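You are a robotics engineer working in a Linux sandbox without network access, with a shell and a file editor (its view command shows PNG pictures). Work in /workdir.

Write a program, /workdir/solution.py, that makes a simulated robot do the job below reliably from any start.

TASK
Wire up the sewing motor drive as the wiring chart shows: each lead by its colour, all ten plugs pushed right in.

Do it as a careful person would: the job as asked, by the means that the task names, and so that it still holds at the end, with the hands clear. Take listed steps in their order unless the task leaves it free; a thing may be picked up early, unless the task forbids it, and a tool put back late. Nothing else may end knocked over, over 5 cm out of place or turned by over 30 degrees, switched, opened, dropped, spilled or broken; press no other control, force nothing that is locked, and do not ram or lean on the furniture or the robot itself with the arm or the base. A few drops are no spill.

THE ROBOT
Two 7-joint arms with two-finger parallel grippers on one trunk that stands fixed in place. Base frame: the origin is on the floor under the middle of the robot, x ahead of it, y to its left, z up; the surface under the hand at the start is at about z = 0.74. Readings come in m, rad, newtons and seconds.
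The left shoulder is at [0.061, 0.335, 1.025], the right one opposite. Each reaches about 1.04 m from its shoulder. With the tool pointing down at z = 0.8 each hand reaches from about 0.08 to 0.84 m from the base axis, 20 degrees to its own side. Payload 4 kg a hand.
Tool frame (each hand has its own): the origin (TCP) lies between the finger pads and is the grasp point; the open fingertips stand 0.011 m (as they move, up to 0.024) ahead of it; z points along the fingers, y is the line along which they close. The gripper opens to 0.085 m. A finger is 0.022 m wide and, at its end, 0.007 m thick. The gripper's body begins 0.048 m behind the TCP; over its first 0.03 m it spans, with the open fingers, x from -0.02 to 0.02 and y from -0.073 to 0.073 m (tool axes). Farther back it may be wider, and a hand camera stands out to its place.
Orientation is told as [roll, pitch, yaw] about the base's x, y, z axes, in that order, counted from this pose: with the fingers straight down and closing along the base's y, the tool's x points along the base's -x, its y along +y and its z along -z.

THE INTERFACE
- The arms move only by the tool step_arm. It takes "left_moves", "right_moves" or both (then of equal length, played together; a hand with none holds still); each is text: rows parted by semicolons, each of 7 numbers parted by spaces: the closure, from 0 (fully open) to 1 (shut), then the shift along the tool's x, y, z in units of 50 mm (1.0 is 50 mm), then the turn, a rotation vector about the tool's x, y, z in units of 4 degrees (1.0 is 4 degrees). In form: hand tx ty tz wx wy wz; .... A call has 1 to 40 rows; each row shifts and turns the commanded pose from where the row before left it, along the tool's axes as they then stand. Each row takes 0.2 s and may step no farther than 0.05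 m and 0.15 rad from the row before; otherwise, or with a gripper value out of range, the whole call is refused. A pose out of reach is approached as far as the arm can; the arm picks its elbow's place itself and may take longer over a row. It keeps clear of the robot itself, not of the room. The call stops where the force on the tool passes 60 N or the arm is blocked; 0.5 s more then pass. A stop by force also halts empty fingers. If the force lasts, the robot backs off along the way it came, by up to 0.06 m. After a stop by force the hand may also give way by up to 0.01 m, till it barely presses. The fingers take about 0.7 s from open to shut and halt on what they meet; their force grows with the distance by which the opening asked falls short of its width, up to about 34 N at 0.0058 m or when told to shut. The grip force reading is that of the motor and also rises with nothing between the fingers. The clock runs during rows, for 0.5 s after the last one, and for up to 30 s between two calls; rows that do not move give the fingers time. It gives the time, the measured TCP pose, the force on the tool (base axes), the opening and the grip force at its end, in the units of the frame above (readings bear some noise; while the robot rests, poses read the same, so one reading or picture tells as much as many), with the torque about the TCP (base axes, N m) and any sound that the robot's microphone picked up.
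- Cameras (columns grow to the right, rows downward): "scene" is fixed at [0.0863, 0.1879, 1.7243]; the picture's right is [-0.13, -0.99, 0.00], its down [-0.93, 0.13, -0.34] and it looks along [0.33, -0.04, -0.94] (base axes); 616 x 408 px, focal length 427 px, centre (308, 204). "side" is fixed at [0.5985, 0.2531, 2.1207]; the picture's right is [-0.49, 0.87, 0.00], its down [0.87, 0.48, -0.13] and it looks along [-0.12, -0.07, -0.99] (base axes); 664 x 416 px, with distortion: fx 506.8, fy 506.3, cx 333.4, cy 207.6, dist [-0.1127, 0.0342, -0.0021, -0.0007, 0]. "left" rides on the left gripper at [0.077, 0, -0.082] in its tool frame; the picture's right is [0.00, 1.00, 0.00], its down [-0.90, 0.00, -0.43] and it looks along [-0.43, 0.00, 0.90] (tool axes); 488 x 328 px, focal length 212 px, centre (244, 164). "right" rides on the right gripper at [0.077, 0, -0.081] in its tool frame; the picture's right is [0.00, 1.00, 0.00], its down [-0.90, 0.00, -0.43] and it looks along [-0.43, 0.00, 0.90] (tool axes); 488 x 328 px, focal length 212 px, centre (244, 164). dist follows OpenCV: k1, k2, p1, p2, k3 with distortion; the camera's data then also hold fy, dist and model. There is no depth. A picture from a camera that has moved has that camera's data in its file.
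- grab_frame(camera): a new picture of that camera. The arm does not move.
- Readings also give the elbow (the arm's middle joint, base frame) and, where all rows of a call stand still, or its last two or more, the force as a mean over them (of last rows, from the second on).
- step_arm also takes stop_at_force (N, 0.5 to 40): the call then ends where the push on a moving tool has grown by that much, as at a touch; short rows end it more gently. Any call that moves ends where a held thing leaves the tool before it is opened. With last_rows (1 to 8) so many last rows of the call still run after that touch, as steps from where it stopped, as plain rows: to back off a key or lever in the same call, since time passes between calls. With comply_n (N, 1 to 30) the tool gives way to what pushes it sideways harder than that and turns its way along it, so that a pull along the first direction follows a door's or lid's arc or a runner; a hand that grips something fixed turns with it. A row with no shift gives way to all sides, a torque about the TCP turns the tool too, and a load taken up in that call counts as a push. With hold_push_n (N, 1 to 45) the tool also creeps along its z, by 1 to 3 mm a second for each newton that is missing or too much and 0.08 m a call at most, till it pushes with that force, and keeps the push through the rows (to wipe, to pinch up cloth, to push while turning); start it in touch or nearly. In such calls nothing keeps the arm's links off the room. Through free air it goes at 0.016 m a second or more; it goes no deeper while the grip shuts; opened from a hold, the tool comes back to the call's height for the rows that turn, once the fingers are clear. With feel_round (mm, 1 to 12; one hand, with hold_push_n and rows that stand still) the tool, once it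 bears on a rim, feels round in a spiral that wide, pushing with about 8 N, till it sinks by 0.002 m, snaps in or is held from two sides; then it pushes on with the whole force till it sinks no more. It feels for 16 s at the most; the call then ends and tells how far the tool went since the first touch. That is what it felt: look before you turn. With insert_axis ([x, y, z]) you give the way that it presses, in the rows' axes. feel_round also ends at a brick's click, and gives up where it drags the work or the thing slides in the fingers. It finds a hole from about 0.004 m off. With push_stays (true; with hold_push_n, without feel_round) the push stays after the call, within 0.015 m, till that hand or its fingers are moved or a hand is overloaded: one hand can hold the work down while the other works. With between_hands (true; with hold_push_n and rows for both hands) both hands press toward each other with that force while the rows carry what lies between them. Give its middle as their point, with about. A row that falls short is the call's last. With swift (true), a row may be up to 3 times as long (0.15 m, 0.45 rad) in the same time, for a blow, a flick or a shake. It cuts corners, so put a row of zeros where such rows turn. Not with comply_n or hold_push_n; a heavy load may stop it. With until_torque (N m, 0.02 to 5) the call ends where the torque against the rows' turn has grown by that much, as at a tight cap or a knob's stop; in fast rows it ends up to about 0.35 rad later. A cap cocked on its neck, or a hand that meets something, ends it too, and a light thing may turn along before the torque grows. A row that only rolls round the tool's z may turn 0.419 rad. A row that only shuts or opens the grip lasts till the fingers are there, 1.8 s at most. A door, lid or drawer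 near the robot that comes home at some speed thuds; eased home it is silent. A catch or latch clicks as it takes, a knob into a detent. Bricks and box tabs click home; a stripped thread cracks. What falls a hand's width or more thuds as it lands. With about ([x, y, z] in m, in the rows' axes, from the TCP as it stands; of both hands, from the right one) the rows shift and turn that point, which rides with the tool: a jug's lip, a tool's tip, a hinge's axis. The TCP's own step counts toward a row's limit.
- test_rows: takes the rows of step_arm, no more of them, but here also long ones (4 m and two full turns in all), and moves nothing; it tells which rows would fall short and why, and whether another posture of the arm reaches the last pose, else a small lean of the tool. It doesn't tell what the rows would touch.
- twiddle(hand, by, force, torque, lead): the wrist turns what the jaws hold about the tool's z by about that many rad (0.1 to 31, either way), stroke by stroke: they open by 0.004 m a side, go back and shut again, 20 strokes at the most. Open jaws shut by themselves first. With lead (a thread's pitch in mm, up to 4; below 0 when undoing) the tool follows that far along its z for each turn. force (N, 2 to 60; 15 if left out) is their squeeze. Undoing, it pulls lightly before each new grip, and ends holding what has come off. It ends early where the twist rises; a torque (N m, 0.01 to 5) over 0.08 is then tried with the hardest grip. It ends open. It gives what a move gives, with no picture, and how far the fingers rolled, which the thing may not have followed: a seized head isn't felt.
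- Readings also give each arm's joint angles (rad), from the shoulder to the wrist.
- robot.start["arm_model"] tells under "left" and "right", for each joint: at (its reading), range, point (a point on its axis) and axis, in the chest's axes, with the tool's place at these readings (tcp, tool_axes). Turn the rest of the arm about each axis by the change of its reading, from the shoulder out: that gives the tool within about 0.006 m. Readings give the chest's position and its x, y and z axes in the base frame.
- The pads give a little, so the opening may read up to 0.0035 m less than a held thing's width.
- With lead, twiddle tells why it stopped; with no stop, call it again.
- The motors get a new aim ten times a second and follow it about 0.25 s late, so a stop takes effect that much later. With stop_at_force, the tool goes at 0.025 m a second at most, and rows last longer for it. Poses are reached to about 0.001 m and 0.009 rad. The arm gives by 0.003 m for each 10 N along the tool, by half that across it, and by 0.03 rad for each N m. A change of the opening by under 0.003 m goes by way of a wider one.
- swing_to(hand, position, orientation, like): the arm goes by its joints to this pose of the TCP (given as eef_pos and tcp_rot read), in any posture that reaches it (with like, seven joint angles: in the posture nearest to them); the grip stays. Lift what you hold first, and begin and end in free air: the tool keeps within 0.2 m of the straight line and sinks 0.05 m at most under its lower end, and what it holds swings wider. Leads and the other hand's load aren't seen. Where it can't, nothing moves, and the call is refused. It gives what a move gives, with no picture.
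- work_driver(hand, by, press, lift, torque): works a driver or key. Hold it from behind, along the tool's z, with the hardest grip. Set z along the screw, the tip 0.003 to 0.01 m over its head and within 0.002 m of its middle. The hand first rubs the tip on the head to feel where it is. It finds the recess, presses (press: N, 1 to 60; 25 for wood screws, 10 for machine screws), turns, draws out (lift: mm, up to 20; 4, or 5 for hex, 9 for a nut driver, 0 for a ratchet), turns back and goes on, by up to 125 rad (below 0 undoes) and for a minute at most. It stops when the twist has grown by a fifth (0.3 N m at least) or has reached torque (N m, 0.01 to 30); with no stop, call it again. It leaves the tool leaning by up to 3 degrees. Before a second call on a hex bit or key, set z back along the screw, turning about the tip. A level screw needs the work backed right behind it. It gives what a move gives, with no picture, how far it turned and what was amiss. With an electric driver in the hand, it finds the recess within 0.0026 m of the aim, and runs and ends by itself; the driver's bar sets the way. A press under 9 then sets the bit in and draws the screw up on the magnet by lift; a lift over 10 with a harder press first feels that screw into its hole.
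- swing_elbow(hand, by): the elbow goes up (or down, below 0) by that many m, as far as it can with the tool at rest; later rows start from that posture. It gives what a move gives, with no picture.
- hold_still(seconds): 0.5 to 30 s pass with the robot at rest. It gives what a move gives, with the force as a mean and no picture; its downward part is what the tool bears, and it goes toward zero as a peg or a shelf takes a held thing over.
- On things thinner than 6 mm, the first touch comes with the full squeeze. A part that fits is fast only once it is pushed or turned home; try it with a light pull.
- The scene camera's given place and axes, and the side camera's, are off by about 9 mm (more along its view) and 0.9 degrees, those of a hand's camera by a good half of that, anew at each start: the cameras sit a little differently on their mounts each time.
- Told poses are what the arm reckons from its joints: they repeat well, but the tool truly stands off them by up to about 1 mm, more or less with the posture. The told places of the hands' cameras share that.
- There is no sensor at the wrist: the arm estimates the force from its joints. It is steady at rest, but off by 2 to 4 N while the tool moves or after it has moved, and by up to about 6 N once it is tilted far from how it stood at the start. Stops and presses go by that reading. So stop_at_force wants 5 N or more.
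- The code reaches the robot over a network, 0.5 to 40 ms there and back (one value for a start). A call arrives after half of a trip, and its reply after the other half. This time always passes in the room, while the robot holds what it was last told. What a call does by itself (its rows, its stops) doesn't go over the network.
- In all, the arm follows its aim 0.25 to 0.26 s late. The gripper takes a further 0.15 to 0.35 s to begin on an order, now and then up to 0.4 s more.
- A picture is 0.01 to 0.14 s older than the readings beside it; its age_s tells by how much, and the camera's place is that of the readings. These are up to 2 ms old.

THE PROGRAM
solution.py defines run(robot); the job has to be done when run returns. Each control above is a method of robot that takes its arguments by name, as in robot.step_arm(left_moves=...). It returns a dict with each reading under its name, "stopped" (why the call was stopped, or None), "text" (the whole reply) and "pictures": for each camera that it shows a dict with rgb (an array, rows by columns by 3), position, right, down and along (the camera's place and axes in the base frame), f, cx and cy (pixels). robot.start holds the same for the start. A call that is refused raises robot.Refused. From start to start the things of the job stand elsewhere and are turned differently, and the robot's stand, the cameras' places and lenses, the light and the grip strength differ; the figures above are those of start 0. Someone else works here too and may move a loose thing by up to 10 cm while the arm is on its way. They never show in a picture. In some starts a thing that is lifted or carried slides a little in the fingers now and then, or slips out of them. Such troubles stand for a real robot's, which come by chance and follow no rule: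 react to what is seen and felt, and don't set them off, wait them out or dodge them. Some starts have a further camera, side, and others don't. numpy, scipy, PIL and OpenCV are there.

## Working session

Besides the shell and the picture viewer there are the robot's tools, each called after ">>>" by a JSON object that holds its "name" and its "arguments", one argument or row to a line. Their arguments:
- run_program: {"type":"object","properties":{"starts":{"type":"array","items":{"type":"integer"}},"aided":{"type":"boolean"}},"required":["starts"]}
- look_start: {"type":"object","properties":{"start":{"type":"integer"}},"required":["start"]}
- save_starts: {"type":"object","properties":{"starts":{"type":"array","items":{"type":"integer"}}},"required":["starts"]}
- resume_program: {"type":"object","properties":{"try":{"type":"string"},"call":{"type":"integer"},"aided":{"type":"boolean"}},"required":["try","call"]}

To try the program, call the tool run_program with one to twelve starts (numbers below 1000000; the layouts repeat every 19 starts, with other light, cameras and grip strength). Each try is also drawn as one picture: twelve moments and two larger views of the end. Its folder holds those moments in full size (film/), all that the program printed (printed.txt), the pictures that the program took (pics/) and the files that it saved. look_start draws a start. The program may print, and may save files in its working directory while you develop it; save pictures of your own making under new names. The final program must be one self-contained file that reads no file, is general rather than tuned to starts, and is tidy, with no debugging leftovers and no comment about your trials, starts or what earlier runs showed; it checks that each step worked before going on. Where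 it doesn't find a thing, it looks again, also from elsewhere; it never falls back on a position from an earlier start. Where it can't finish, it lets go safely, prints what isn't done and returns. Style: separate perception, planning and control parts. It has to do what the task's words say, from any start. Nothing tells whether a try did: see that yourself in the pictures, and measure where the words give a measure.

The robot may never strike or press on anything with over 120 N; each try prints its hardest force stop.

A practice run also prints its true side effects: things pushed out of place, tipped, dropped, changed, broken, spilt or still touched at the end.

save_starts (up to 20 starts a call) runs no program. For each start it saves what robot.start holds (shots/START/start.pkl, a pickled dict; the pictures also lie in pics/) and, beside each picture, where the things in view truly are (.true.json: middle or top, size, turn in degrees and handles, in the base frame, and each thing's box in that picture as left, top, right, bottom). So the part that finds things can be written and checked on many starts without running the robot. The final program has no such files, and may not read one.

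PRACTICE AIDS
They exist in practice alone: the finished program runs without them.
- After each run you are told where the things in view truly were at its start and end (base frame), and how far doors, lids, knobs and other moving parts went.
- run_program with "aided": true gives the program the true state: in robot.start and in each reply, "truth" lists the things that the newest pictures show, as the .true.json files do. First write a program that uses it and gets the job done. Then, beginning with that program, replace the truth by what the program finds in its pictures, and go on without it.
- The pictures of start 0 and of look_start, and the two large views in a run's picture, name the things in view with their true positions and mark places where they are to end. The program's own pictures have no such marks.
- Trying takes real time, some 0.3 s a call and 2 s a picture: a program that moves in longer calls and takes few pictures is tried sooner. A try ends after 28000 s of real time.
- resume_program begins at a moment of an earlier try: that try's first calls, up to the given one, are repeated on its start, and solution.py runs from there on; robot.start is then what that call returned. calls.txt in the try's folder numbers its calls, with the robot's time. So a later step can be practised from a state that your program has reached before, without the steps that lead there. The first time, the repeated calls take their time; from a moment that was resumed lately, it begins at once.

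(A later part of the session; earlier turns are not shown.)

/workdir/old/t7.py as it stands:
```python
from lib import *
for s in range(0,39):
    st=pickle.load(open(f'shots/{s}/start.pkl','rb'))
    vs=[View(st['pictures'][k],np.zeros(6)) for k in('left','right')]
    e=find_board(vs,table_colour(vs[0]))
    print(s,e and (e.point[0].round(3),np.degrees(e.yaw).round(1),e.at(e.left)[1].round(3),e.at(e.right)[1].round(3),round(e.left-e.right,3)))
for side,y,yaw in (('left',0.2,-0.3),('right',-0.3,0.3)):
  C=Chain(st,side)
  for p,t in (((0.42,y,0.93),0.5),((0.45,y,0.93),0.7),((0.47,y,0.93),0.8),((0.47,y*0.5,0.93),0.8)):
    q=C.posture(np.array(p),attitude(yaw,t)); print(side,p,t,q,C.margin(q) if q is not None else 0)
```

```bash
cd /workdir && cat src/g_leads.py lib.py sh.py t7.py t8.py; ls runs | tail -20
```

```text
# ------------------------------------------------------------------ perception: the leads on the table

@dataclass
class Plug:
    """A plug that lies on the table: the middle of its body and the heading of its pin."""
    colour: int
    centre: np.ndarray
    yaw: float
    score: float


def ramp(values, none, full):
    return np.clip((values - none) / (full - none), 0, 1)


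def patch(along, across, step=0.0015):
    """Points that cover two stripes, mirrored about an axis, as (along, across) rows."""
    one, other = (np.linspace(low, high, int((high - low) / step) + 2) for low, high in (along, across))
    return np.stack(np.meshgrid(one, np.r_[other, -other]), -1).reshape(-1, 2)


PLUG_PATTERN = [(patch((-0.0105, 0.0105), (0.0035, 0.0055), 0.001), 0.6),
                (patch((-0.0110, 0.0110), (0.0010, 0.0020)), 0.2),
                (patch((-0.0300, -0.014), (0.0005, 0.0015)), 0.2),
                (patch((-0.0120, 0.0120), (0.0085, 0.0105)), -0.4),
                (patch((-0.0260, -0.016), (0.0065, 0.0085)), -0.2),
                (patch((0.01400, 0.0190), (0.0040, 0.0065)), -0.25),
                (patch((0.02600, 0.0360), (0.0005, 0.0035)), -0.3)]


def lead_layers(flat, seen):
    """A layer for each colour, from 0 to 1, of a picture of the table in which bare table is white.

    The light on the table is estimated anew from what looks bare, so that soft shadows drop out.
    """
    light = cv2.dilate(blur(flat.min(2), 1.0), disc(13))
    ground = blur(cv2.erode(np.where(seen, light, 9).astype(np.float32), disc(13)).clip(0.05, 1.5), 2.0)[..., None]
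    for _ in range(4):
        ink = (1 - flat / ground) * seen[..., None]
        depth = ink.max(2)
        solid = ramp(depth / np.maximum(cv2.dilate(blur(depth, 1.0), disc(5)), 0.4), 0.45, 0.75)
        bare = np.dstack([flat, np.ones_like(depth)]) * (seen & (cv2.dilate(solid, disc(2)) < 0.7))[..., None]
        sums = blur(bare, 3.0) + 0.03 * blur(bare, 8.0) + 1e-5
        ground = np.maximum(sums[..., :3] / sums[..., 3:], 0.05)
    mean = blur(ink * solid[..., None], 1.3) / (blur(solid, 1.3)[..., None] + 1e-4)
    pure = mean / np.clip(mean.max(2, keepdims=True) / 0.75, 0.3, 1.0)
    tint = tint_of(pure) / np.maximum(1 - pure.min(2), 0.3)
    layers = [ramp(np.abs(tint), 0.6 * least, 1.3 * least)
              * ramp(np.abs(np.angle(tint * np.exp(-1j * np.radians(hue)))), 0.55, 0.35)
              for hue, least in zip(HUES, LEAST_TINTS)]
    black = (1 - np.max(layers, 0)) * ramp(ink.min(2), 0.2, 0.4) * ramp(np.abs(tint), 0.4, 0.25)
    return np.array([cv2.morphologyEx(layer * solid, cv2.MORPH_CLOSE, disc(3)) for layer in (black, *layers)])


class Map:
    """The table in front of the board, in cells of a millimetre, each as the nearest view shows it.

    leads holds a layer for each colour, maybe the same with the places where it could be hidden;
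    bulky marks large things.
    """
    CELL = 0.001

    def __init__(self, face, white):
        self.face, self.white = face, white
        self.corner = face.at(face.right - 0.13, 0.0, LYING_Z)
        self.points = grid(self.corner, -face.inward, face.along,
                           np.arange(0, 0.3, self.CELL), np.arange(0, face.left - face.right + 0.25, self.CELL))
        self.distance = np.full(self.points.shape[:2], np.inf)
        self.leads = np.zeros((len(COLOURS), *self.distance.shape), np.float32)
        self.bulky = np.zeros(self.distance.shape, bool)
        self.seen, self.maybe, self.found = None, None, {}

    def add(self, view):
        open_part = np.ones(view.rgb.shape[:2], np.float32)
        open_part[int(view.project_own(np.array([0.011, 0.0, 0.011]))[1]) - 4:] = 0
        open_part[:, :2] = open_part[:, -2:] = open_part[:2] = 0
        seen = (view.sample(open_part, self.points) > 0.99) & ~self.face.on_board(self.points)
        flat = view.sample(view.rgb / self.white, self.points) * seen[..., None]
        tinted = np.abs(tint_of(flat)) > 0.25 * np.maximum(flat.max(2), 0.1)
        bulky = cv2.dilate(cv2.morphologyEx(tinted.astype(np.uint8), cv2.MORPH_OPEN, disc(14)), disc(4)) > 0
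        distance = np.where(seen, np.linalg.norm(self.points - view.pose()[0], axis=2), np.inf)
        nearer = distance < self.distance
        self.leads[:, nearer] = lead_layers(flat, seen & ~bulky)[:, nearer]
        self.bulky[nearer], self.distance[nearer] = bulky[nearer], distance[nearer]
        self.seen, self.found = np.isfinite(self.distance), {}
        self.maybe = np.maximum(self.leads, 0.4 * np.maximum(self.leads.max(0), ~self.seen))

    def cells(self, points):
        return (points - self.corner) @ np.array([self.face.along, -self.face.inward]).T / self.CELL

    def under(self, layer, pattern, centres, yaws, outside=0.0):
        """A layer's values under a pattern of (along, across) rows, a row of values for each pose."""
        yaws = np.atleast_1d(yaws)[:, None] - self.face.yaw
        along, across = pattern.T / self.CELL
        offsets = np.stack([along * np.sin(yaws) + across * np.cos(yaws),
                            across * np.sin(yaws) - along * np.cos(yaws)], -1)
        return lookup(layer, self.cells(np.atleast_2d(centres))[:, None] + offsets, outside)

    def plugs(self, colour):
        """What looks like a plug of that colour, the likeliest first."""
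        if colour not in self.found:
            thick = blur(self.leads[colour], 4.0)
            spots = self.points[(thick == ndimage.maximum_filter(thick, 17)) & (thick > 0.5)]
            fits = [self.fit_plug(colour, spot, side) for spot in spots for side in np.arange(4) * np.pi / 2]
            self.found[colour] = plugs = []
            for plug in sorted(fits, key=lambda each: -each.score):
                if plug.score > 0.5 and all(np.linalg.norm(plug.centre - other.centre) > 0.015 for other in plugs):
                    plugs.append(plug)
        return self.found[colour]

    def fit_plug(self, colour, centre, yaw):
        """The plug that fits best near a place and a heading. One with no cable behind it counts for less."""
        own = self.leads[colour]
        for shift, twists in ((0.0025, np.arange(-40, 41, 10)), (0.001, np.arange(-6, 7, 3)), (0.0004, np.arange(-2, 3))):
            ahead, aside, turned = (each.ravel() for each in np.meshgrid(np.arange(-2, 3), np.arange(-2, 3), twists))
            centres, yaws = centre + shift * np.c_[ahead, aside, 0 * ahead], yaw + np.radians(turned)
            scores = sum(weight * self.under(self.maybe[colour] if weight > 0 else own, pattern, centres, yaws).mean(1)
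                         for pattern, weight in PLUG_PATTERN)
            centre, yaw = centres[scores.argmax()], yaws[scores.argmax()]
        plug = Plug(colour, centre, wrap(yaw), scores.max())
        if plug.score > 0.5:
            plug.score -= 0.03 * (10 - len(self.cable(plug, 0.05)[0]))
        return plug

    def cable(self, plug, length):
        """Points along the plug's cable, 5 mm apart, and the heading toward the plug at each."""
        probe = np.c_[-np.arange(0.002, 0.02, 0.002), np.zeros(9)]
        own = blur(self.maybe[plug.colour] * self.seen, 1.0)
        bends = np.radians(np.arange(-24, 25, 3))
        points, yaws = [plug.centre - (BODY_LENGTH / 2 + BOOT_LENGTH) * heading(plug.yaw)], [plug.yaw]
        while len(points) < length / 0.005:
            scores = self.under(own, probe, points[-1], yaws[-1] + bends).mean(1) - 0.3 * bends ** 2
            if scores.max() < 0.25:
                break
            yaws.append(yaws[-1] + bends[scores.argmax()])
            points.append(points[-1] - 0.005 * heading(yaws[-1]))
        return np.array(points), ndimage.uniform_filter1d(np.array(yaws), 3)
import glob,pickle,sys
for _f in sorted(glob.glob('/workdir/src/[a-y]*.py')): exec(compile(open(_f).read(),_f,'exec'))
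from mont import mont
np.set_printoptions(precision=4,suppress=True,linewidth=200)
from tr import *
def load(run,mount=None):
    """views of a logged run, with .n (call), .truth, .file"""
    mount=np.zeros(6) if mount is None else mount
    L=pickle.load(open(f'/workdir/runs/{run}/log.pkl','rb'))
    files=sorted(glob.glob(f'/workdir/runs/{run}/pics/*_left.png'))
    grabs=[e for e in L if e[1]=='grab_frame']
    files=files[len(files)-len(grabs):]
    out=[];last=None
    for n,name,k,e in L:
        if 'left_eef_pos' in e: last=e
        if name=='grab_frame':
            p=dict(e['pictures']['left']); f=files[len(out)]; p['rgb']=cv2.imread(f)[...,::-1]
            v=View(p,np.array(last['left_eef_pos']),Rotation.from_euler('xyz',last['left_tcp_rot']).as_matrix()@FINGERS_DOWN,mount)
            v.n=n; v.truth=e.get('truth'); v.file=f; v.reply=last; out.append(v)
    return out
PAL=np.array([[0,0,0],[0,0,255],[230,200,0],[255,0,0],[0,170,0]],np.float32)
def draw(m,P=()):
    im=np.full(m.seen.shape+(3,),255,np.float32); im[~m.seen]=200; im[m.bulky]=(255,200,255)
    for l,c in zip(m.leads,PAL): im=im*(1-l[...,None])+c*l[...,None]
    im=np.ascontiguousarray(im.astype(np.uint8))
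    for p in P:
        h=heading(p.yaw); s=heading(p.yaw+np.pi/2)
        q=m.cells(np.array([p.centre+a*h+b*s for a,b in((-.012,-.009),(.012,-.009),(.03,0),(.012,.009),(-.012,.009))]))
        cv2.polylines(im,[(q*16).astype(np.int32)],True,(255,0,255),1,cv2.LINE_AA,4)
        pts,_=m.cable(p,0.2); 
        for q in m.cells(pts)[::2]: cv2.circle(im,(int(q[0]*16),int(q[1]*16)),16,(0,255,255),-1,cv2.LINE_AA,4)
    return np.ascontiguousarray(im[:,::-1])
def calibrated(r):
    V=load(r); pads,m=find_pads(V[:8])
    for v in V: v.mount=m
    white=table_colour(V[0]); e=find_board(V[0],white)
    face=Edge(e.at(0,-0.003),e.yaw,e.left,e.right)
    m,face,so,res=adjust(find_sockets(V[2:8],face,10),face,pads,m)
    for v in V: v.mount=m
    return V,face,white,so
def true_plugs(truth,col):
    out=[]
    lead=[t for t in truth if t['name']==col+' lead']
    for t in truth:
        if t['name']==col+' plug':
            c=np.array(t['centre']); 
            if not lead: continue
            k=np.array(min(lead[0]['corners'],key=lambda q:np.linalg.norm(c-q)))
            d=c-k; d/=np.linalg.norm(d)
            out.append((c+d*(-0.001 if col=='green' else 0.0015),np.arctan2(d[1],d[0])))
    return out
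def session(run):
    c=pickle.load(open(f'/workdir/runs/{run}/cal.pkl','rb'))
    V=load(run,c['mount']); return {v.n:v for v in V},Edge(**c['face']),c['white'],[Socket(**s) for s in c['sockets']]
def map_at(S,*ns):
    V,face,white,_=S; m=Map(face,white)
    for n in ns: m.add(V[n])
    return m
def crop(m,im,centre,r=70):
    c=m.cells(centre); x=int(im.shape[1]-1-c[0]); y=int(c[1])
    return cv2.copyMakeBorder(im,r,r,r,r,cv2.BORDER_CONSTANT)[y:y+2*r,x:x+2*r]
def flat_of(m,v):
    return np.ascontiguousarray(np.clip(v.sample(v.rgb,m.points),0,255).astype(np.uint8)[:,::-1])
def closes(run):
    """(call, colour, centre) of the close looks"""
    import re
    out=[]
    for l in open(f'/workdir/runs/{run}/trace.txt'):
        q=re.match(r'\[(\d+) .*overview (\w+) \(\d+, array\(\[\s*(\S+)\s*,\s*(\S+)\s*\]',l)
        if q: out.append((int(q[1]),COLOURS.index(q[2]),np.array([float(q[3]),float(q[4]),LYING_Z])))
    return out
# compact trace: one line per round
import sys,re
def rounds(run):
    out=[]
    for l in open(f'/workdir/runs/{run}/trace.txt'):
        m=re.match(r'\[(\d+) \S+\] +(\w+) *(.*)',l.strip()); n,w,r=m.groups()
        r=re.sub(r'array|[(),]','',r); r=re.sub(r'\[ +','[',re.sub(r' +',' ',r)).replace(' ]',']')
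        if w=='overview': out.append(f'{n} {r}')
        elif not out: continue
        elif w=='close':
            q=re.match(r'score (\S+) (\[.*\]|None) (.*)',r); z=q[2].strip('[]').split()[-1]
            c=re.search(r'cost(\S+)',q[3]); out[-1]+=f' |z{z} c{c[1] if c else "-"}'
        elif w=='shift':
            g=re.findall(r'r(\S+) o\S+ yaw(\S+) t(\S+) l(\S+) gap(\S+) cost(\S+) out(\S+) al(\S+)',r)
            if len(g)==2: a,b=g; out[-1]+=f" |{'cable' if a[0]=='2.0' else 'plug'} l{a[3]} c{a[5]} {a[6]},{a[7]},{a[1]}>{b[6]},{b[7]},{b[1]}"
            else: out[-1]+=' |shift '+('no rest' if g else 'no grip')
        elif w=='before': out[-1]+=' |'+r.split()[0]+' '+r.split("'true'")[-1]
        elif w in('pushed','felt','again'): out[-1]+=f" |{w} {r.split()[1]} {'SNAP' if 'True' in r else ''}"
        elif w in('lost','The','Trouble'): out[-1]+=f' |{w} {r[:46]}'
        elif w=='pressed': out.append('pressed '+r) if '-p' in sys.argv else None
    return out
if __name__=='__main__':
  for a in sys.argv[1:]:
    if a[0]=='-': continue
    run,_,rng=a.partition(':'); lo,hi=map(int,rng.split('-')) if rng else (0,9999)
    print(run)
    for l in rounds(run):
        if l.startswith('pressed') or lo<=int(l.split()[0])<=hi: print(' ',l)
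from lib import *
ims=[]
for arg in sys.argv[1:]:
    run,_,ns=arg.partition(':'); S=session(run); ns=ns.split(',') if ns else []
    for n,c,p in closes(run):
        if ns and str(n+2) not in ns: continue
        if n+2 not in S[0]: continue
        m=map_at(S,n-2,n,n+2); P=m.plugs(c)[:2]
        a=crop(m,flat_of(m,S[0][n+2]),p).copy(); cv2.putText(a,str(n+2)+' '+' '.join('%.2f'%q.score for q in P if np.linalg.norm(q.centre-p)<0.03),(2,10),0,0.35,(255,0,255),1)
        ims.append(np.vstack([a,crop(m,draw(m,P),p)]))
save('a',mont(ims,9),1.3)
# plug detection against the truth over all logged overviews and close looks
from lib import *
from multiprocessing import Pool
def check(tag,m,truth,colours,near=None):
    E=[];msg=[]
    for c in colours:
        T=[(q,y) for q,y in true_plugs(truth,COLOURS[c]) if q[2]<0.765]
        if not T: continue
        P=m.plugs(c)
        for q,y in T:
            if near is not None and np.linalg.norm(q-near)>0.02: continue
            p=min(P,key=lambda p:np.linalg.norm(p.centre-q)) if P else None
            if p is None or np.linalg.norm((p.centre-q)[:2])>0.008: msg.append(('miss',COLOURS[c],q[:2].round(3))); continue
            d=p.centre-q; dy=np.degrees(wrap(p.yaw-y))
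            if abs(dy)>20: msg.append(('flip',COLOURS[c],q[:2].round(3),round(dy))); continue
            if near is None and [id(x) for x in P].index(id(p))>=len(T): msg.append(('outranked',COLOURS[c],q[:2].round(3),round(float(p.score),2)))
            E.append((d@heading(y)*1000,d@heading(y+np.pi/2)*1000,dy,p.score*100))
    if msg: print(tag,msg,flush=True)
    return E
def one(run):
    EO=[];EC=[]
    if run.startswith('008'):
        mo,fd,white,so=pickle.load(open('cal2.pkl','rb'))[run]; V=load(run,mo); m=Map(Edge(**fd),white)
        for v in V[8:10]: m.add(v)
        return check(run,m,uniq(V[8].truth+V[9].truth),range(5)),[]
    S=session(run)
    for n,c,p in closes(run):
        m=map_at(S,n-2,n)
        EO+=check(f'{run}:{n}',m,uniq(S[0][n].truth+S[0][n-2].truth),range(5))
        if n+2 in S[0]:
            m.add(S[0][n+2]); EC+=check(f'{run}:{n+2} close',m,S[0][n+2].truth,[c],p)
    return EO,EC
def uniq(T):
    out=[]
    for t in T:
        if not any(t['name']==u['name'] and np.linalg.norm(np.subtract(t['centre'],u['centre']))<0.008 for u in out): out.append(t)
    return out
R=[r for a in sys.argv[1:] for r in runs(a)]
cv2.setNumThreads(1)
with Pool(2) as P: out=P.map(one,R,1)
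for k in (0,1):
    E=np.array([e for o in out for e in o[k]])
    if len(E): print(len(E),E.mean(0).round(1),E.std(0).round(1),np.abs(E[:,:3]).max(0).round(1),np.percentile(E[:,3],[0,1,5]).round())
008_start2
008_start20
008_start23
008_start28
008_start3
008_start30
008_start5
008_start6
008_start7
008_start8
009_start10
009_start5
010_start0
010_start1
010_start2
010_start3
010_start4
010_start6
010_start7
010_start9
```

```bash
cd /workdir && python3 sh.py 010_start3 010_start4 010_start6 010_start9 -p
```

```text
010_start3
  22 blue 2 [0.507 0.289] 91 0.99 |z0.5 c- |plug l-14 c0.24 0.048,0.238,92>0.088,0.278,92
  37 blue 5 [0.518 -0.04] -76 0.99 |z-0.5 c- |plug l20 c0.35 0.037,-0.092,-78>0.188,-0.151,-123
  52 blue 2 [0.479 0.25] 87 0.98 |z-0.5 c0.00 |w12.7  [-1.8 -0.2 19.9] 90 |pushed 0.2 SNAP
  71 blue 5 [0.377 -0.08] -94 0.96 |z-0.5 c0.60 |w12.7  [-0.9 -0. 20.5] 90 |pushed 0.6 SNAP
  90 black 1 [0.461 0.157] 90 0.98 |z-0.5 c2.60 |cable l0 c0.56 0.094,0.073,97>0.184,0.183,120
  105 black 1 [0.357 0.265] 115 0.95 |z-0.5 c0.00 |w12.7  [-1.3 -0.1 19.3] 86 |pushed 0.5 SNAP
  124 black 3 [0.442 -0.015] -76 0.97 |z-0.5 c2.86 |plug l0 c0.72 0.113,-0.068,-77>0.083,0.052,-54
  139 black 3 [0.469 0.089] -44 0.8 |z-1.5 c2.80 |plug l0 c0.78 0.084,0.037,-42>0.084,0.077,-42
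  154 black 3 [0.48 0.108] -32 0.9 |z-2.5 c0.00 |w12.7  [-1.9 0.4 17.8] 82 |pushed -6.9  |w12.7  [-2.2 -0.2 17.6] 83 |felt -3.1 
  179 black 3 [0.462 0.116] 3 0.85 |z-4.5 c0.17 |w12.7  [-3.3 -0. 15.6] 67 |pushed -8.3  |w12.7  [-3.1 -0. 16.2] 68 |felt -5.4 
  204 black 3 [0.435 0.134] 27 0.82 |z-5.5 c2.74 |plug l0 c0.74 0.121,0.085,20>0.081,0.095,20
  219 black 3 [0.476 0.143] 28 0.86 |z-4.5 c0.00 |w12.7  [-4.2 -0.1 14.9] 65 |pushed -9.0  |w12.7  [-4.4 -0.3 15.1] 68 |felt -6.2 
  244 black 3 [0.435 0.134] 27 0.9 |z-5.5 c2.88 |plug l0 c0.63 0.120,0.085,22>0.090,0.095,22
  259 black 3 [0.463 0.137] 39 0.9 |z-4.5 c2.36 |w12.7  [-2.7 -0.4 17.1] 66 |pushed -9.0  |w12.7  [-2.1 -0.4 17.7] 67 |felt -5.8 
  284 black 3 [0.434 0.139] 38 0.9 |z-3.5 c3.75 |plug l0 c0.61 0.123,0.088,30>0.203,0.109,97
  299 black 3 [0.386 0.152] 116 0.64 |z-2.5 c7.16 |plug l0 c1.90 0.170,0.098,94>0.200,0.098,94
  314 green 10 [0.432 -0.096] -92 0.98 |z-0.5 c0.00 |w12.7  [-4.5 -0.1 20.3] 90 |pushed -0.2 SNAP
  333 green 7 [0.408 0.084] 79 0.96 |z-0.5 c3.36 |cable l0 c0.80 0.151,-0.040,85>0.131,-0.100,85
  348 green 7 [0.435 0.027] 61 0.94 |z-0.5 c0.00 |w12.7  [-3.7 -0.2 19.1] 88 |pushed -12.2  |w12.7  [-4.2 -0.4 19.5] 89 |felt -0.1 SNAP
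  370 red 9 [0.369 -0.027] -87 0.97 |z-0.5 c3.63 |cable l0 c0.62 0.190,-0.035,-83>0.140,-0.025,-60
  385 red 9 [0.435 -0.012] -64 0.98 |z-0.5 c0.00 |w12.7  [-3.5 0.4 19.1] 90 |pushed -1.1 SNAP
  404 red 6 [0.391 0.152] 92 0.94 |z0.5 c16.71 |cable l0 c0.95 0.151,0.018,95>0.121,-0.072,95
  419 red 6 [0.392 0.058] 63 0.95 |z-0.5 c0.00 |w12.7  [-3.8 0.3 19.5] 90 |pushed -1.3 SNAP
  438 yellow 4 [0.437 0.033] 76 0.94 |z-0.5 c0.00 |w12.7  [-2.7 -0.7 18.9] 87 |pushed -0.4 SNAP
  457 yellow 8 [0.384 -0.195] -92 0.98 |z-0.5 c0.00 |w12.7  [-1.5 -0.2 19.5] 91 |pushed 0.1 SNAP
  pressed 1 0.0127 [-0.2 -0.7 1.] [0.5 -0.1 0.2] False
  pressed 2 0.0127 [-0.1 -0.1 -0.] [0.2 -0.2 0.2] False
  pressed 4 0.0127 [0.1 0. -0.2] [0.1 0. 0.1] False
  pressed 5 0.0127 [-0.6 -0.7 0.8] [0.4 0.1 0.1] False
  pressed 6 0.0127 [0.4 -0.9 0.2] [0.2 -0.1 0.2] False
  pressed 7 0.0127 [-0.1 -0.1 -0.2] [0.2 -0.2 0.1] False
  pressed 8 0.0127 [0.7 0.3 -0.1] [0.1 -0.1 0.1] False
  pressed 9 0.0127 [-0.4 -0.2 1.5] [0.3 -0.1 0.3] False
  pressed 10 0.0127 [0.3 -0.1 -0.6] [0. 0. 0.] False
010_start4
  22 yellow 4 [0.616 0.029] 18 0.9 |z-0.5 c0.00 |w12.8  [-5.5 0.3 19.5] 87 |pushed -1.6 SNAP
  41 yellow 8 [0.444 -0.18] -97 0.96 |z-0.5 c0.00 |w12.8  [-3.5 0.5 20.1] 90 |pushed -1.2 SNAP
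  60 blue 5 [0.605 -0.168] -86 0.99 |z-0.5 c- |plug l14 c0.32 0.047,-0.210,-86>0.147,-0.250,-108
  75 blue 2 [0.598 0.149] 77 0.99 |z-0.5 c- |plug l-14 c0.24 0.051,0.098,78>0.161,0.098,100
  90 blue 2 [0.489 0.151] 102 0.96 |z0.5 c0.00 |w12.8  [-6. 0.5 19.5] 91 |pushed -0.4 SNAP
  109 blue 5 [0.519 -0.094] -78 0.99 |z-0.5 c1.58 |plug l0 c0.62 0.134,-0.134,-78>0.174,-0.034,-123
  124 blue 5 [0.474 -0.002] -82 0.97 |z-0.5 c0.00 |w12.8  [-4.2 0.6 20.6] 90 |pushed -0.0 SNAP
  143 red 9 [0.587 -0.038] -51 0.97 |z-0.5 c0.00 |w12.8  [-3.9 -0.3 19.8] 89 |pushed -8.1  |w12.8  [-3.5 0.5 20.1] 91 |felt -0.2 SNAP
  165 red 6 [0.544 0.132] 71 0.98 |z-0.5 c6.02 |plug l0 c1.15 0.110,0.072,72>0.180,-0.018,95
  180 red 6 [0.469 0.057] 111 0.97 |z-1.5 c- |cable l0 c0.74 0.170,-0.024,-55>0.190,-0.054,-78
  195 red 6 [0.455 0.055] 159 0.96 |z-4.5 c- |shift no rest
  201 red 6 [0.455 0.055] 160 0.84 |z-4.5 c- |shift no rest
  207 red 6 [0.455 0.053] 141 0.98 |z-4.5 c- |shift no rest
  213 red 6 [0.456 0.055] 159 0.96 |z-4.5 c- |shift no rest
  219 red 6 [0.455 0.055] 159 0.88 |z-4.5 c- |shift no rest
  225 red 6 [0.455 0.053] 142 0.98 |z-4.5 c- |cable l0 c0.61 0.166,-0.012,-50>0.156,-0.022,-118
  240 red 6 [0.501 0.066] 69 0.92 |z-4.5 c0.00 |w12.8  [-5.5 0.3 14.7] 68 |pushed -8.9  |w12.8  [-6. 0.2 15.3] 69 |felt -5.9 
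  265 red 6 [0.548 0.038] -8 0.98 |z-4.5 c1.38 |w12.8  [-3.5 0.2 18.6] 68 |pushed -7.9  |w12.8  [-3.4 0.4 18.2] 69 |felt -4.9 
  290 red 6 [0.546 0.03] -1 0.74 |z-4.5 c2.16 |w12.8  [-8.3 -0.2 19.1] 67 |pushed -12.7  |w12.8  [-8.5 0.6 18.6] 67 |felt -9.9 
  315 black 1 [0.574 0.146] 97 0.97 |z-0.5 c0.00 |w12.8  [-4.6 0.5 19.9] 90 |pushed -0.9 SNAP
  334 black 3 [0.583 -0.018] -77 0.97 |z-1.5 c0.00 |w12.8  [-3.8 0.3 17.6] 81 |pushed -4.7  |w12.8  [-3.6 0.7 17.7] 82 |felt -4.5 
  359 green 10 [0.541 -0.174] -89 0.91 |z-0.5 c1.37 |plug l8 c0.22 0.111,-0.231,-90>0.131,-0.251,-90
  374 black 3 [0.576 0.062] 57 0.6 |z-3.5 c0.10 |w12.8  [-5.6 -0.4 16.4] 67 |pushed -8.6  |w12.8  [-4.9 -0.1 15.8] 68 |felt -5.5 
  399 black 3 [0.529 0.136] 26 0.84 |z-4.5 c0.00 |w12.8  [-2.1 0.4 14.9] 66 |pushed -6.3  |w12.8  [-2.6 -0.1 15.4] 67 |felt -3.5 
  424 black 3 [0.528 0.136] 21 0.67 |z-4.5 c0.00 |w12.8  [-5.4 -0.2 15.4] 67 |pushed -8.1  |w12.8  [-5.2 0.4 16.3] 68 |felt -5.3 
  449 black 3 [0.528 0.143] 20 0.65 |z-3.5 c0.00 |w12.8  [-1.4 -0. 15.3] 69 |pushed -6.3  |w12.8  [-2.4 -0.1 15.4] 70 |felt -3.3 
  474 black 3 [0.524 0.142] 27 0.64 |z-4.5 c0.21 |w12.8  [-6.6 0.1 15.7] 65 |pushed -8.6  |w12.8  [-5.8 -0.5 15.7] 66 |felt -5.9 
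  499 black 3 [0.53 0.144] 19 0.68 |z-4.5 c0.17 |w12.8  [-5.8 0.3 15.5] 67 |pushed -9.1  |w12.8  [-5.3 0.4 15.9] 68 |felt -5.9 
  524 black 3 [0.526 0.147] 24 0.65 |z-4.5 c1.11 |plug l0 c0.18 0.118,0.099,17>0.128,0.179,85
  539 black 3 [0.522 0.186] 48 0.79 |z-2.5 c4.78 |plug l0 c1.00 0.123,0.138,36>0.133,0.178,81
  pressed 1 0.0128 [-0.5 0.1 -0.3] [0.2 -0.1 0.2] False
  pressed 2 0.0128 [0. 0.2 0.4] [3.4 -0.1 0.3] False
  pressed 4 0.0128 [-0.4 0.2 -0.] [0.6 -0.1 0.3] False
  pressed 5 0.0 [-0.2 0.5 -0.1] [0. 0. 0.] False
  pressed 8 0.0128 [0.3 0.1 -0.2] [0.2 0. 0.2] False
  pressed 9 0.0128 [0.5 -0.4 -0.1] [0.3 0. 0.3] False
010_start6
  22 blue 2 [0.465 0.323] 90 0.99 |z0.5 c- |plug l-20 c0.35 0.040,0.272,92>0.090,0.282,92
  37 blue 5 [0.478 -0.035] -76 0.99 |z-0.5 c- |cable l0 c1.46 0.067,0.088,-55>0.197,0.058,-55
  52 blue 2 [0.412 0.254] 32 0.94 |z-1.5 c3.67 |plug l0 c0.08 0.088,0.207,32>0.088,0.257,54
  67 blue 5 [0.438 -0.005] -26 0.97 |z-0.5 c1.47 |w12.7  [-3.1 0.8 21.2] 86 |pushed -1.5 SNAP
  86 blue 2 [0.411 0.302] 59 0.94 |z-1.5 c0.00 |w12.7  [-2. -0.3 17.5] 82 |pushed -6.7  |w12.7  [-1.2 0.4 18.3] 83 |felt -3.0 
  111 blue 2 [0.378 0.228] 29 0.93 |z-5.5 c0.94 |w12.7  [0.1 -0.1 14.6] 80 |pushed -0.4  |w12.7  [0.2 -0.1 14.8] 80 |felt -0.7 
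  136 blue 2 [0.374 0.23] 36 0.92 |z-5.5 c0.63 |w12.7  [-0.4 0.4 13.7] 82 |pushed -0.9  |w12.7  [-0.8 0.5 13.6] 83 |felt -0.9 
  161 blue 2 [0.368 0.231] 47 0.91 |z-2.5 c0.19 |w12.7  [-1.7 0.2 17.] 76 |pushed -6.2  |w12.7  [-1.3 0.4 17.2] 76 |felt -3.2 
  186 blue 2 [0.378 0.226] 30 0.92 |z-4.5 c1.01 |plug l0 c0.37 0.134,0.171,30>0.164,0.201,75
  201 blue 2 [0.342 0.262] 62 0.95 |z-0.5 c0.00 |w12.7  [-2.2 0.1 20.] 90 |pushed 0.7 SNAP
  220 black 1 [0.362 0.175] 113 0.74 |z-0.5 c4.80 |plug l0 c1.26 0.139,0.116,-68>0.159,0.196,-68
  235 black 1 [0.343 0.257] 110 0.95 |z-0.5 c0.80 |The grip failed: 21.3 mm wide 221.0 mm off.
  246 black 1 [0.342 0.26] 112 0.87 |z-0.5 c2.26 |cable l0 c0.86 0.133,0.132,100>0.113,0.212,100 |The grip failed: 14.8 mm wide 223.1 mm off.
  257 black 1 [0.343 0.257] 110 0.97 |z-0.5 c1.86 |plug l0 c1.38 0.160,0.199,110>0.110,0.270,87 |The grip failed: 20.8 mm wide 137.2 mm off.
  268 black 1 [0.343 0.256] 110 0.95 |z-0.5 c2.77 |cable l0 c1.81 0.134,0.138,104>0.114,0.218,104 |The grip failed: 15.1 mm wide 244.8 mm off.
  279 black 1 [0.342 0.259] 110 0.86 |z-0.5 c2.83 |plug l0 c2.40 0.160,0.199,110>0.110,0.270,87 |The grip failed: 21.3 mm wide 142.1 mm off.
  290 black 1 [0.341 0.262] 110 0.87 |z-0.5 c4.70 |cable l0 c2.86 0.133,0.134,101>0.113,0.214,101 |The grip failed: 14.8 mm wide 254.2 mm off.
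  301 black 1 [0.343 0.256] 111 0.95 |z-0.5 c3.99 |cable l0 c3.10 0.090,-0.012,-71>0.070,0.108,-71 |The grip failed: 14.8 mm wide 4.3 mm off.
  312 black 1 [0.343 0.257] 110 0.93 |z-0.5 c3.69 |The grip failed: 21.3 mm wide 141.2 mm off.
  323 black 1 [0.343 0.258] 110 0.87 |z-0.5 c5.20 |cable l0 c3.61 0.137,0.149,-86>0.117,0.229,-86 |The grip failed: 14.8 mm wide 7.4 mm off.
  334 black 1 [0.343 0.256] 110 0.94 |z-0.5 c4.69 |cable l0 c3.89 0.090,-0.015,-72>0.070,0.105,-72 |The grip failed: 15.6 mm wide 4.0 mm off.
  345 black 1 [0.343 0.257] 109 0.88 |z-0.5 c4.78 |cable l0 c3.19 0.138,0.149,95>0.118,0.229,95 |The grip failed: 14.3 mm wide 149.1 mm off.
  356 green 10 [0.387 -0.109] -90 0.98 |z-0.5 c0.00 |w12.7  [-5.2 0.5 20.1] 90 |pushed -81.0  |w12.7  [-4.6 0.2 19.8] 90 |felt -57.0 
  381 green 10 [0.411 -0.23] -58 0.94 |z-0.5 c0.00 |w12.7  [-4.2 -0.1 20.5] 90 |pushed -86.8  |w12.7  [-3.5 0.2 19.6] 92 |felt -65.4 
  407 green 10 [0.378 -0.272] -61 0.96 |z-0.5 c0.00 |w12.7  [-4.5 -0.1 19.5] 94 |pushed -96.0  |w12.7  [-4.7 0.5 19.9] 94 |felt -66.2 
  432 green 10 [0.374 -0.276] -64 0.96 |z-0.5 c0.00 |w12.7  [-3.9 0.2 18.8] 91 |pushed -93.7  |w12.7  [-3. 0.2 18.4] 91 |felt -71.0 
  457 green 10 [0.359 -0.282] -72 0.95 |z-0.5 c0.00 |w12.7  [-4.6 0. 20.2] 90 |pushed -100.4  |w12.7  [-4.4 0.7 19.9] 91 |felt -73.5 
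  482 green 10 [0.356 -0.286] -72 0.96 |z-0.5 c0.00 |w12.7  [-4.1 -0. 19.6] 90 |pushed -101.8  |w12.7  [-3.8 0.7 19.5] 90 |felt -74.2 
  507 green 10 [0.372 -0.286] -65 0.95 |z-0.5 c0.00 |w12.7  [-2.6 0.3 19.8] 90 |pushed -96.6  |w12.7  [-3.3 -0.1 19.4] 90 |felt -73.9 
  532 green 10 [0.365 -0.293] -70 0.95 |z-0.5 c0.00 |w12.7  [-2.6 0.3 19.5] 90 |pushed -100.4  |w12.7  [-2.2 0.5 19.2] 90 |felt -69.6 
  pressed 2 0.0127 [-0. -0. -0.8] [1.5 -0.1 -0.1] False
  pressed 5 0.0 [-0.8 0.5 0.] [0. 0. 0.] False
010_start9
  22 black 3 [0.519 -0.258] -91 0.95 |z0.5 c- |plug l20 c0.35 0.038,-0.308,-91>0.098,-0.298,-114
  37 black 1 [0.529 0.115] 89 0.98 |z-0.5 c- |cable l-8 c3.61 0.038,-0.066,62>0.178,-0.016,62 |The grip failed: 15.0 mm wide 4.7 mm off.
  48 black 1 [0.528 0.114] 88 0.94 |z-0.5 c- |cable l8 c4.70 0.039,-0.117,-63>0.188,-0.227,-63 |The grip failed: 0.0 mm wide 3.0 mm off.
  60 black 1 [0.266 -0.023] 89 0.92 |lost 
  66 black 1 [0.529 0.116] 91 0.97 |lost 
  70 black 1 [0.529 0.115] 91 0.97 |lost 
  74 black 1 [0.267 0.126] -91 0.83 |z-0.5 c0.00 |The grip failed: 0.0 mm wide 0.2 mm off.
  86 black 1 [0.529 0.115] 92 0.92 |lost 
  90 black 1 [0.529 0.115] 91 0.98 |lost 
  94 black 1 [0.529 0.115] 92 0.94 |lost 
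  98 black 1 [0.529 0.116] 90 0.98 |lost 
  102 black 1 [0.529 0.116] 92 0.96 |lost 
  106 blue 2 [0.488 0.181] 98 0.98 |z-0.5 c1.62 |cable l-8 c0.84 0.061,0.099,104>0.121,0.108,104
  121 blue 2 [0.426 0.191] 100 0.96 |z-0.5 c0.00 |w12.9  [-2.8 -0.2 19.9] 90 |pushed -0.2 SNAP
  140 blue 5 [0.418 -0.087] -79 0.98 |z-0.5 c0.10 |w12.9  [-1.4 0.3 19.5] 90 |pushed 0.8 SNAP
  159 green 10 [0.486 -0.123] -82 0.99 |z-0.5 c0.00 |w12.9  [-5. 0.3 19.4] 90 |pushed 0.5 SNAP
  178 green 7 [0.419 0.081] 77 0.97 |z-0.5 c0.05 |w12.9  [-4.9 -0. 20.] 93 |pushed 0.4 SNAP
  197 yellow 4 [0.322 0.149] 107 0.97 |z-0.5 c- |plug l8 c0.14 0.234,0.097,107>0.204,0.107,85
  212 yellow 4 [0.351 0.157] 88 0.97 |z0.5 c0.00 |w12.9  [-3. 0.1 19.] 90 |pushed -0.2 SNAP
  231 yellow 8 [0.417 -0.196] -78 0.96 |z-0.5 c0.00 |w12.9  [-3.7 0.7 19.7] 89 |pushed -0.6 SNAP
  250 red 9 [0.373 -0.007] -92 0.98 |z-0.5 c0.00 |w12.9  [-3. 0.1 20.2] 90 |pushed 0.3 SNAP
  269 red 6 [0.359 0.118] 96 0.94 |z-0.5 c0.00 |w12.9  [-1.9 0. 19.2] 93 |pushed 0.8 SNAP
  pressed 2 0.0129 [-0.1 0.3 -0.1] [0.4 0. 0.1] False
  pressed 4 0.0129 [-0.1 0.2 -0.1] [0.4 0.1 0.1] False
  pressed 5 0.0129 [-0.3 0.5 -1.] [0.2 -0.1 0.3] False
  pressed 6 0.0129 [0.5 0. 0.1] [0.3 -0.1 0.2] False
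  pressed 7 0.0129 [-0.4 -0.2 0.2] [0.3 0. 0.2] False
  pressed 8 0.0129 [0.5 0.3 0.] [0.2 -0.2 0.] False
  pressed 9 0.0129 [0.9 0.1 -0.4] [0.3 -0.1 0.2] False
  pressed 10 0.0129 [0.2 -0.2 0.8] [0.3 -0.1 0.1] False
```

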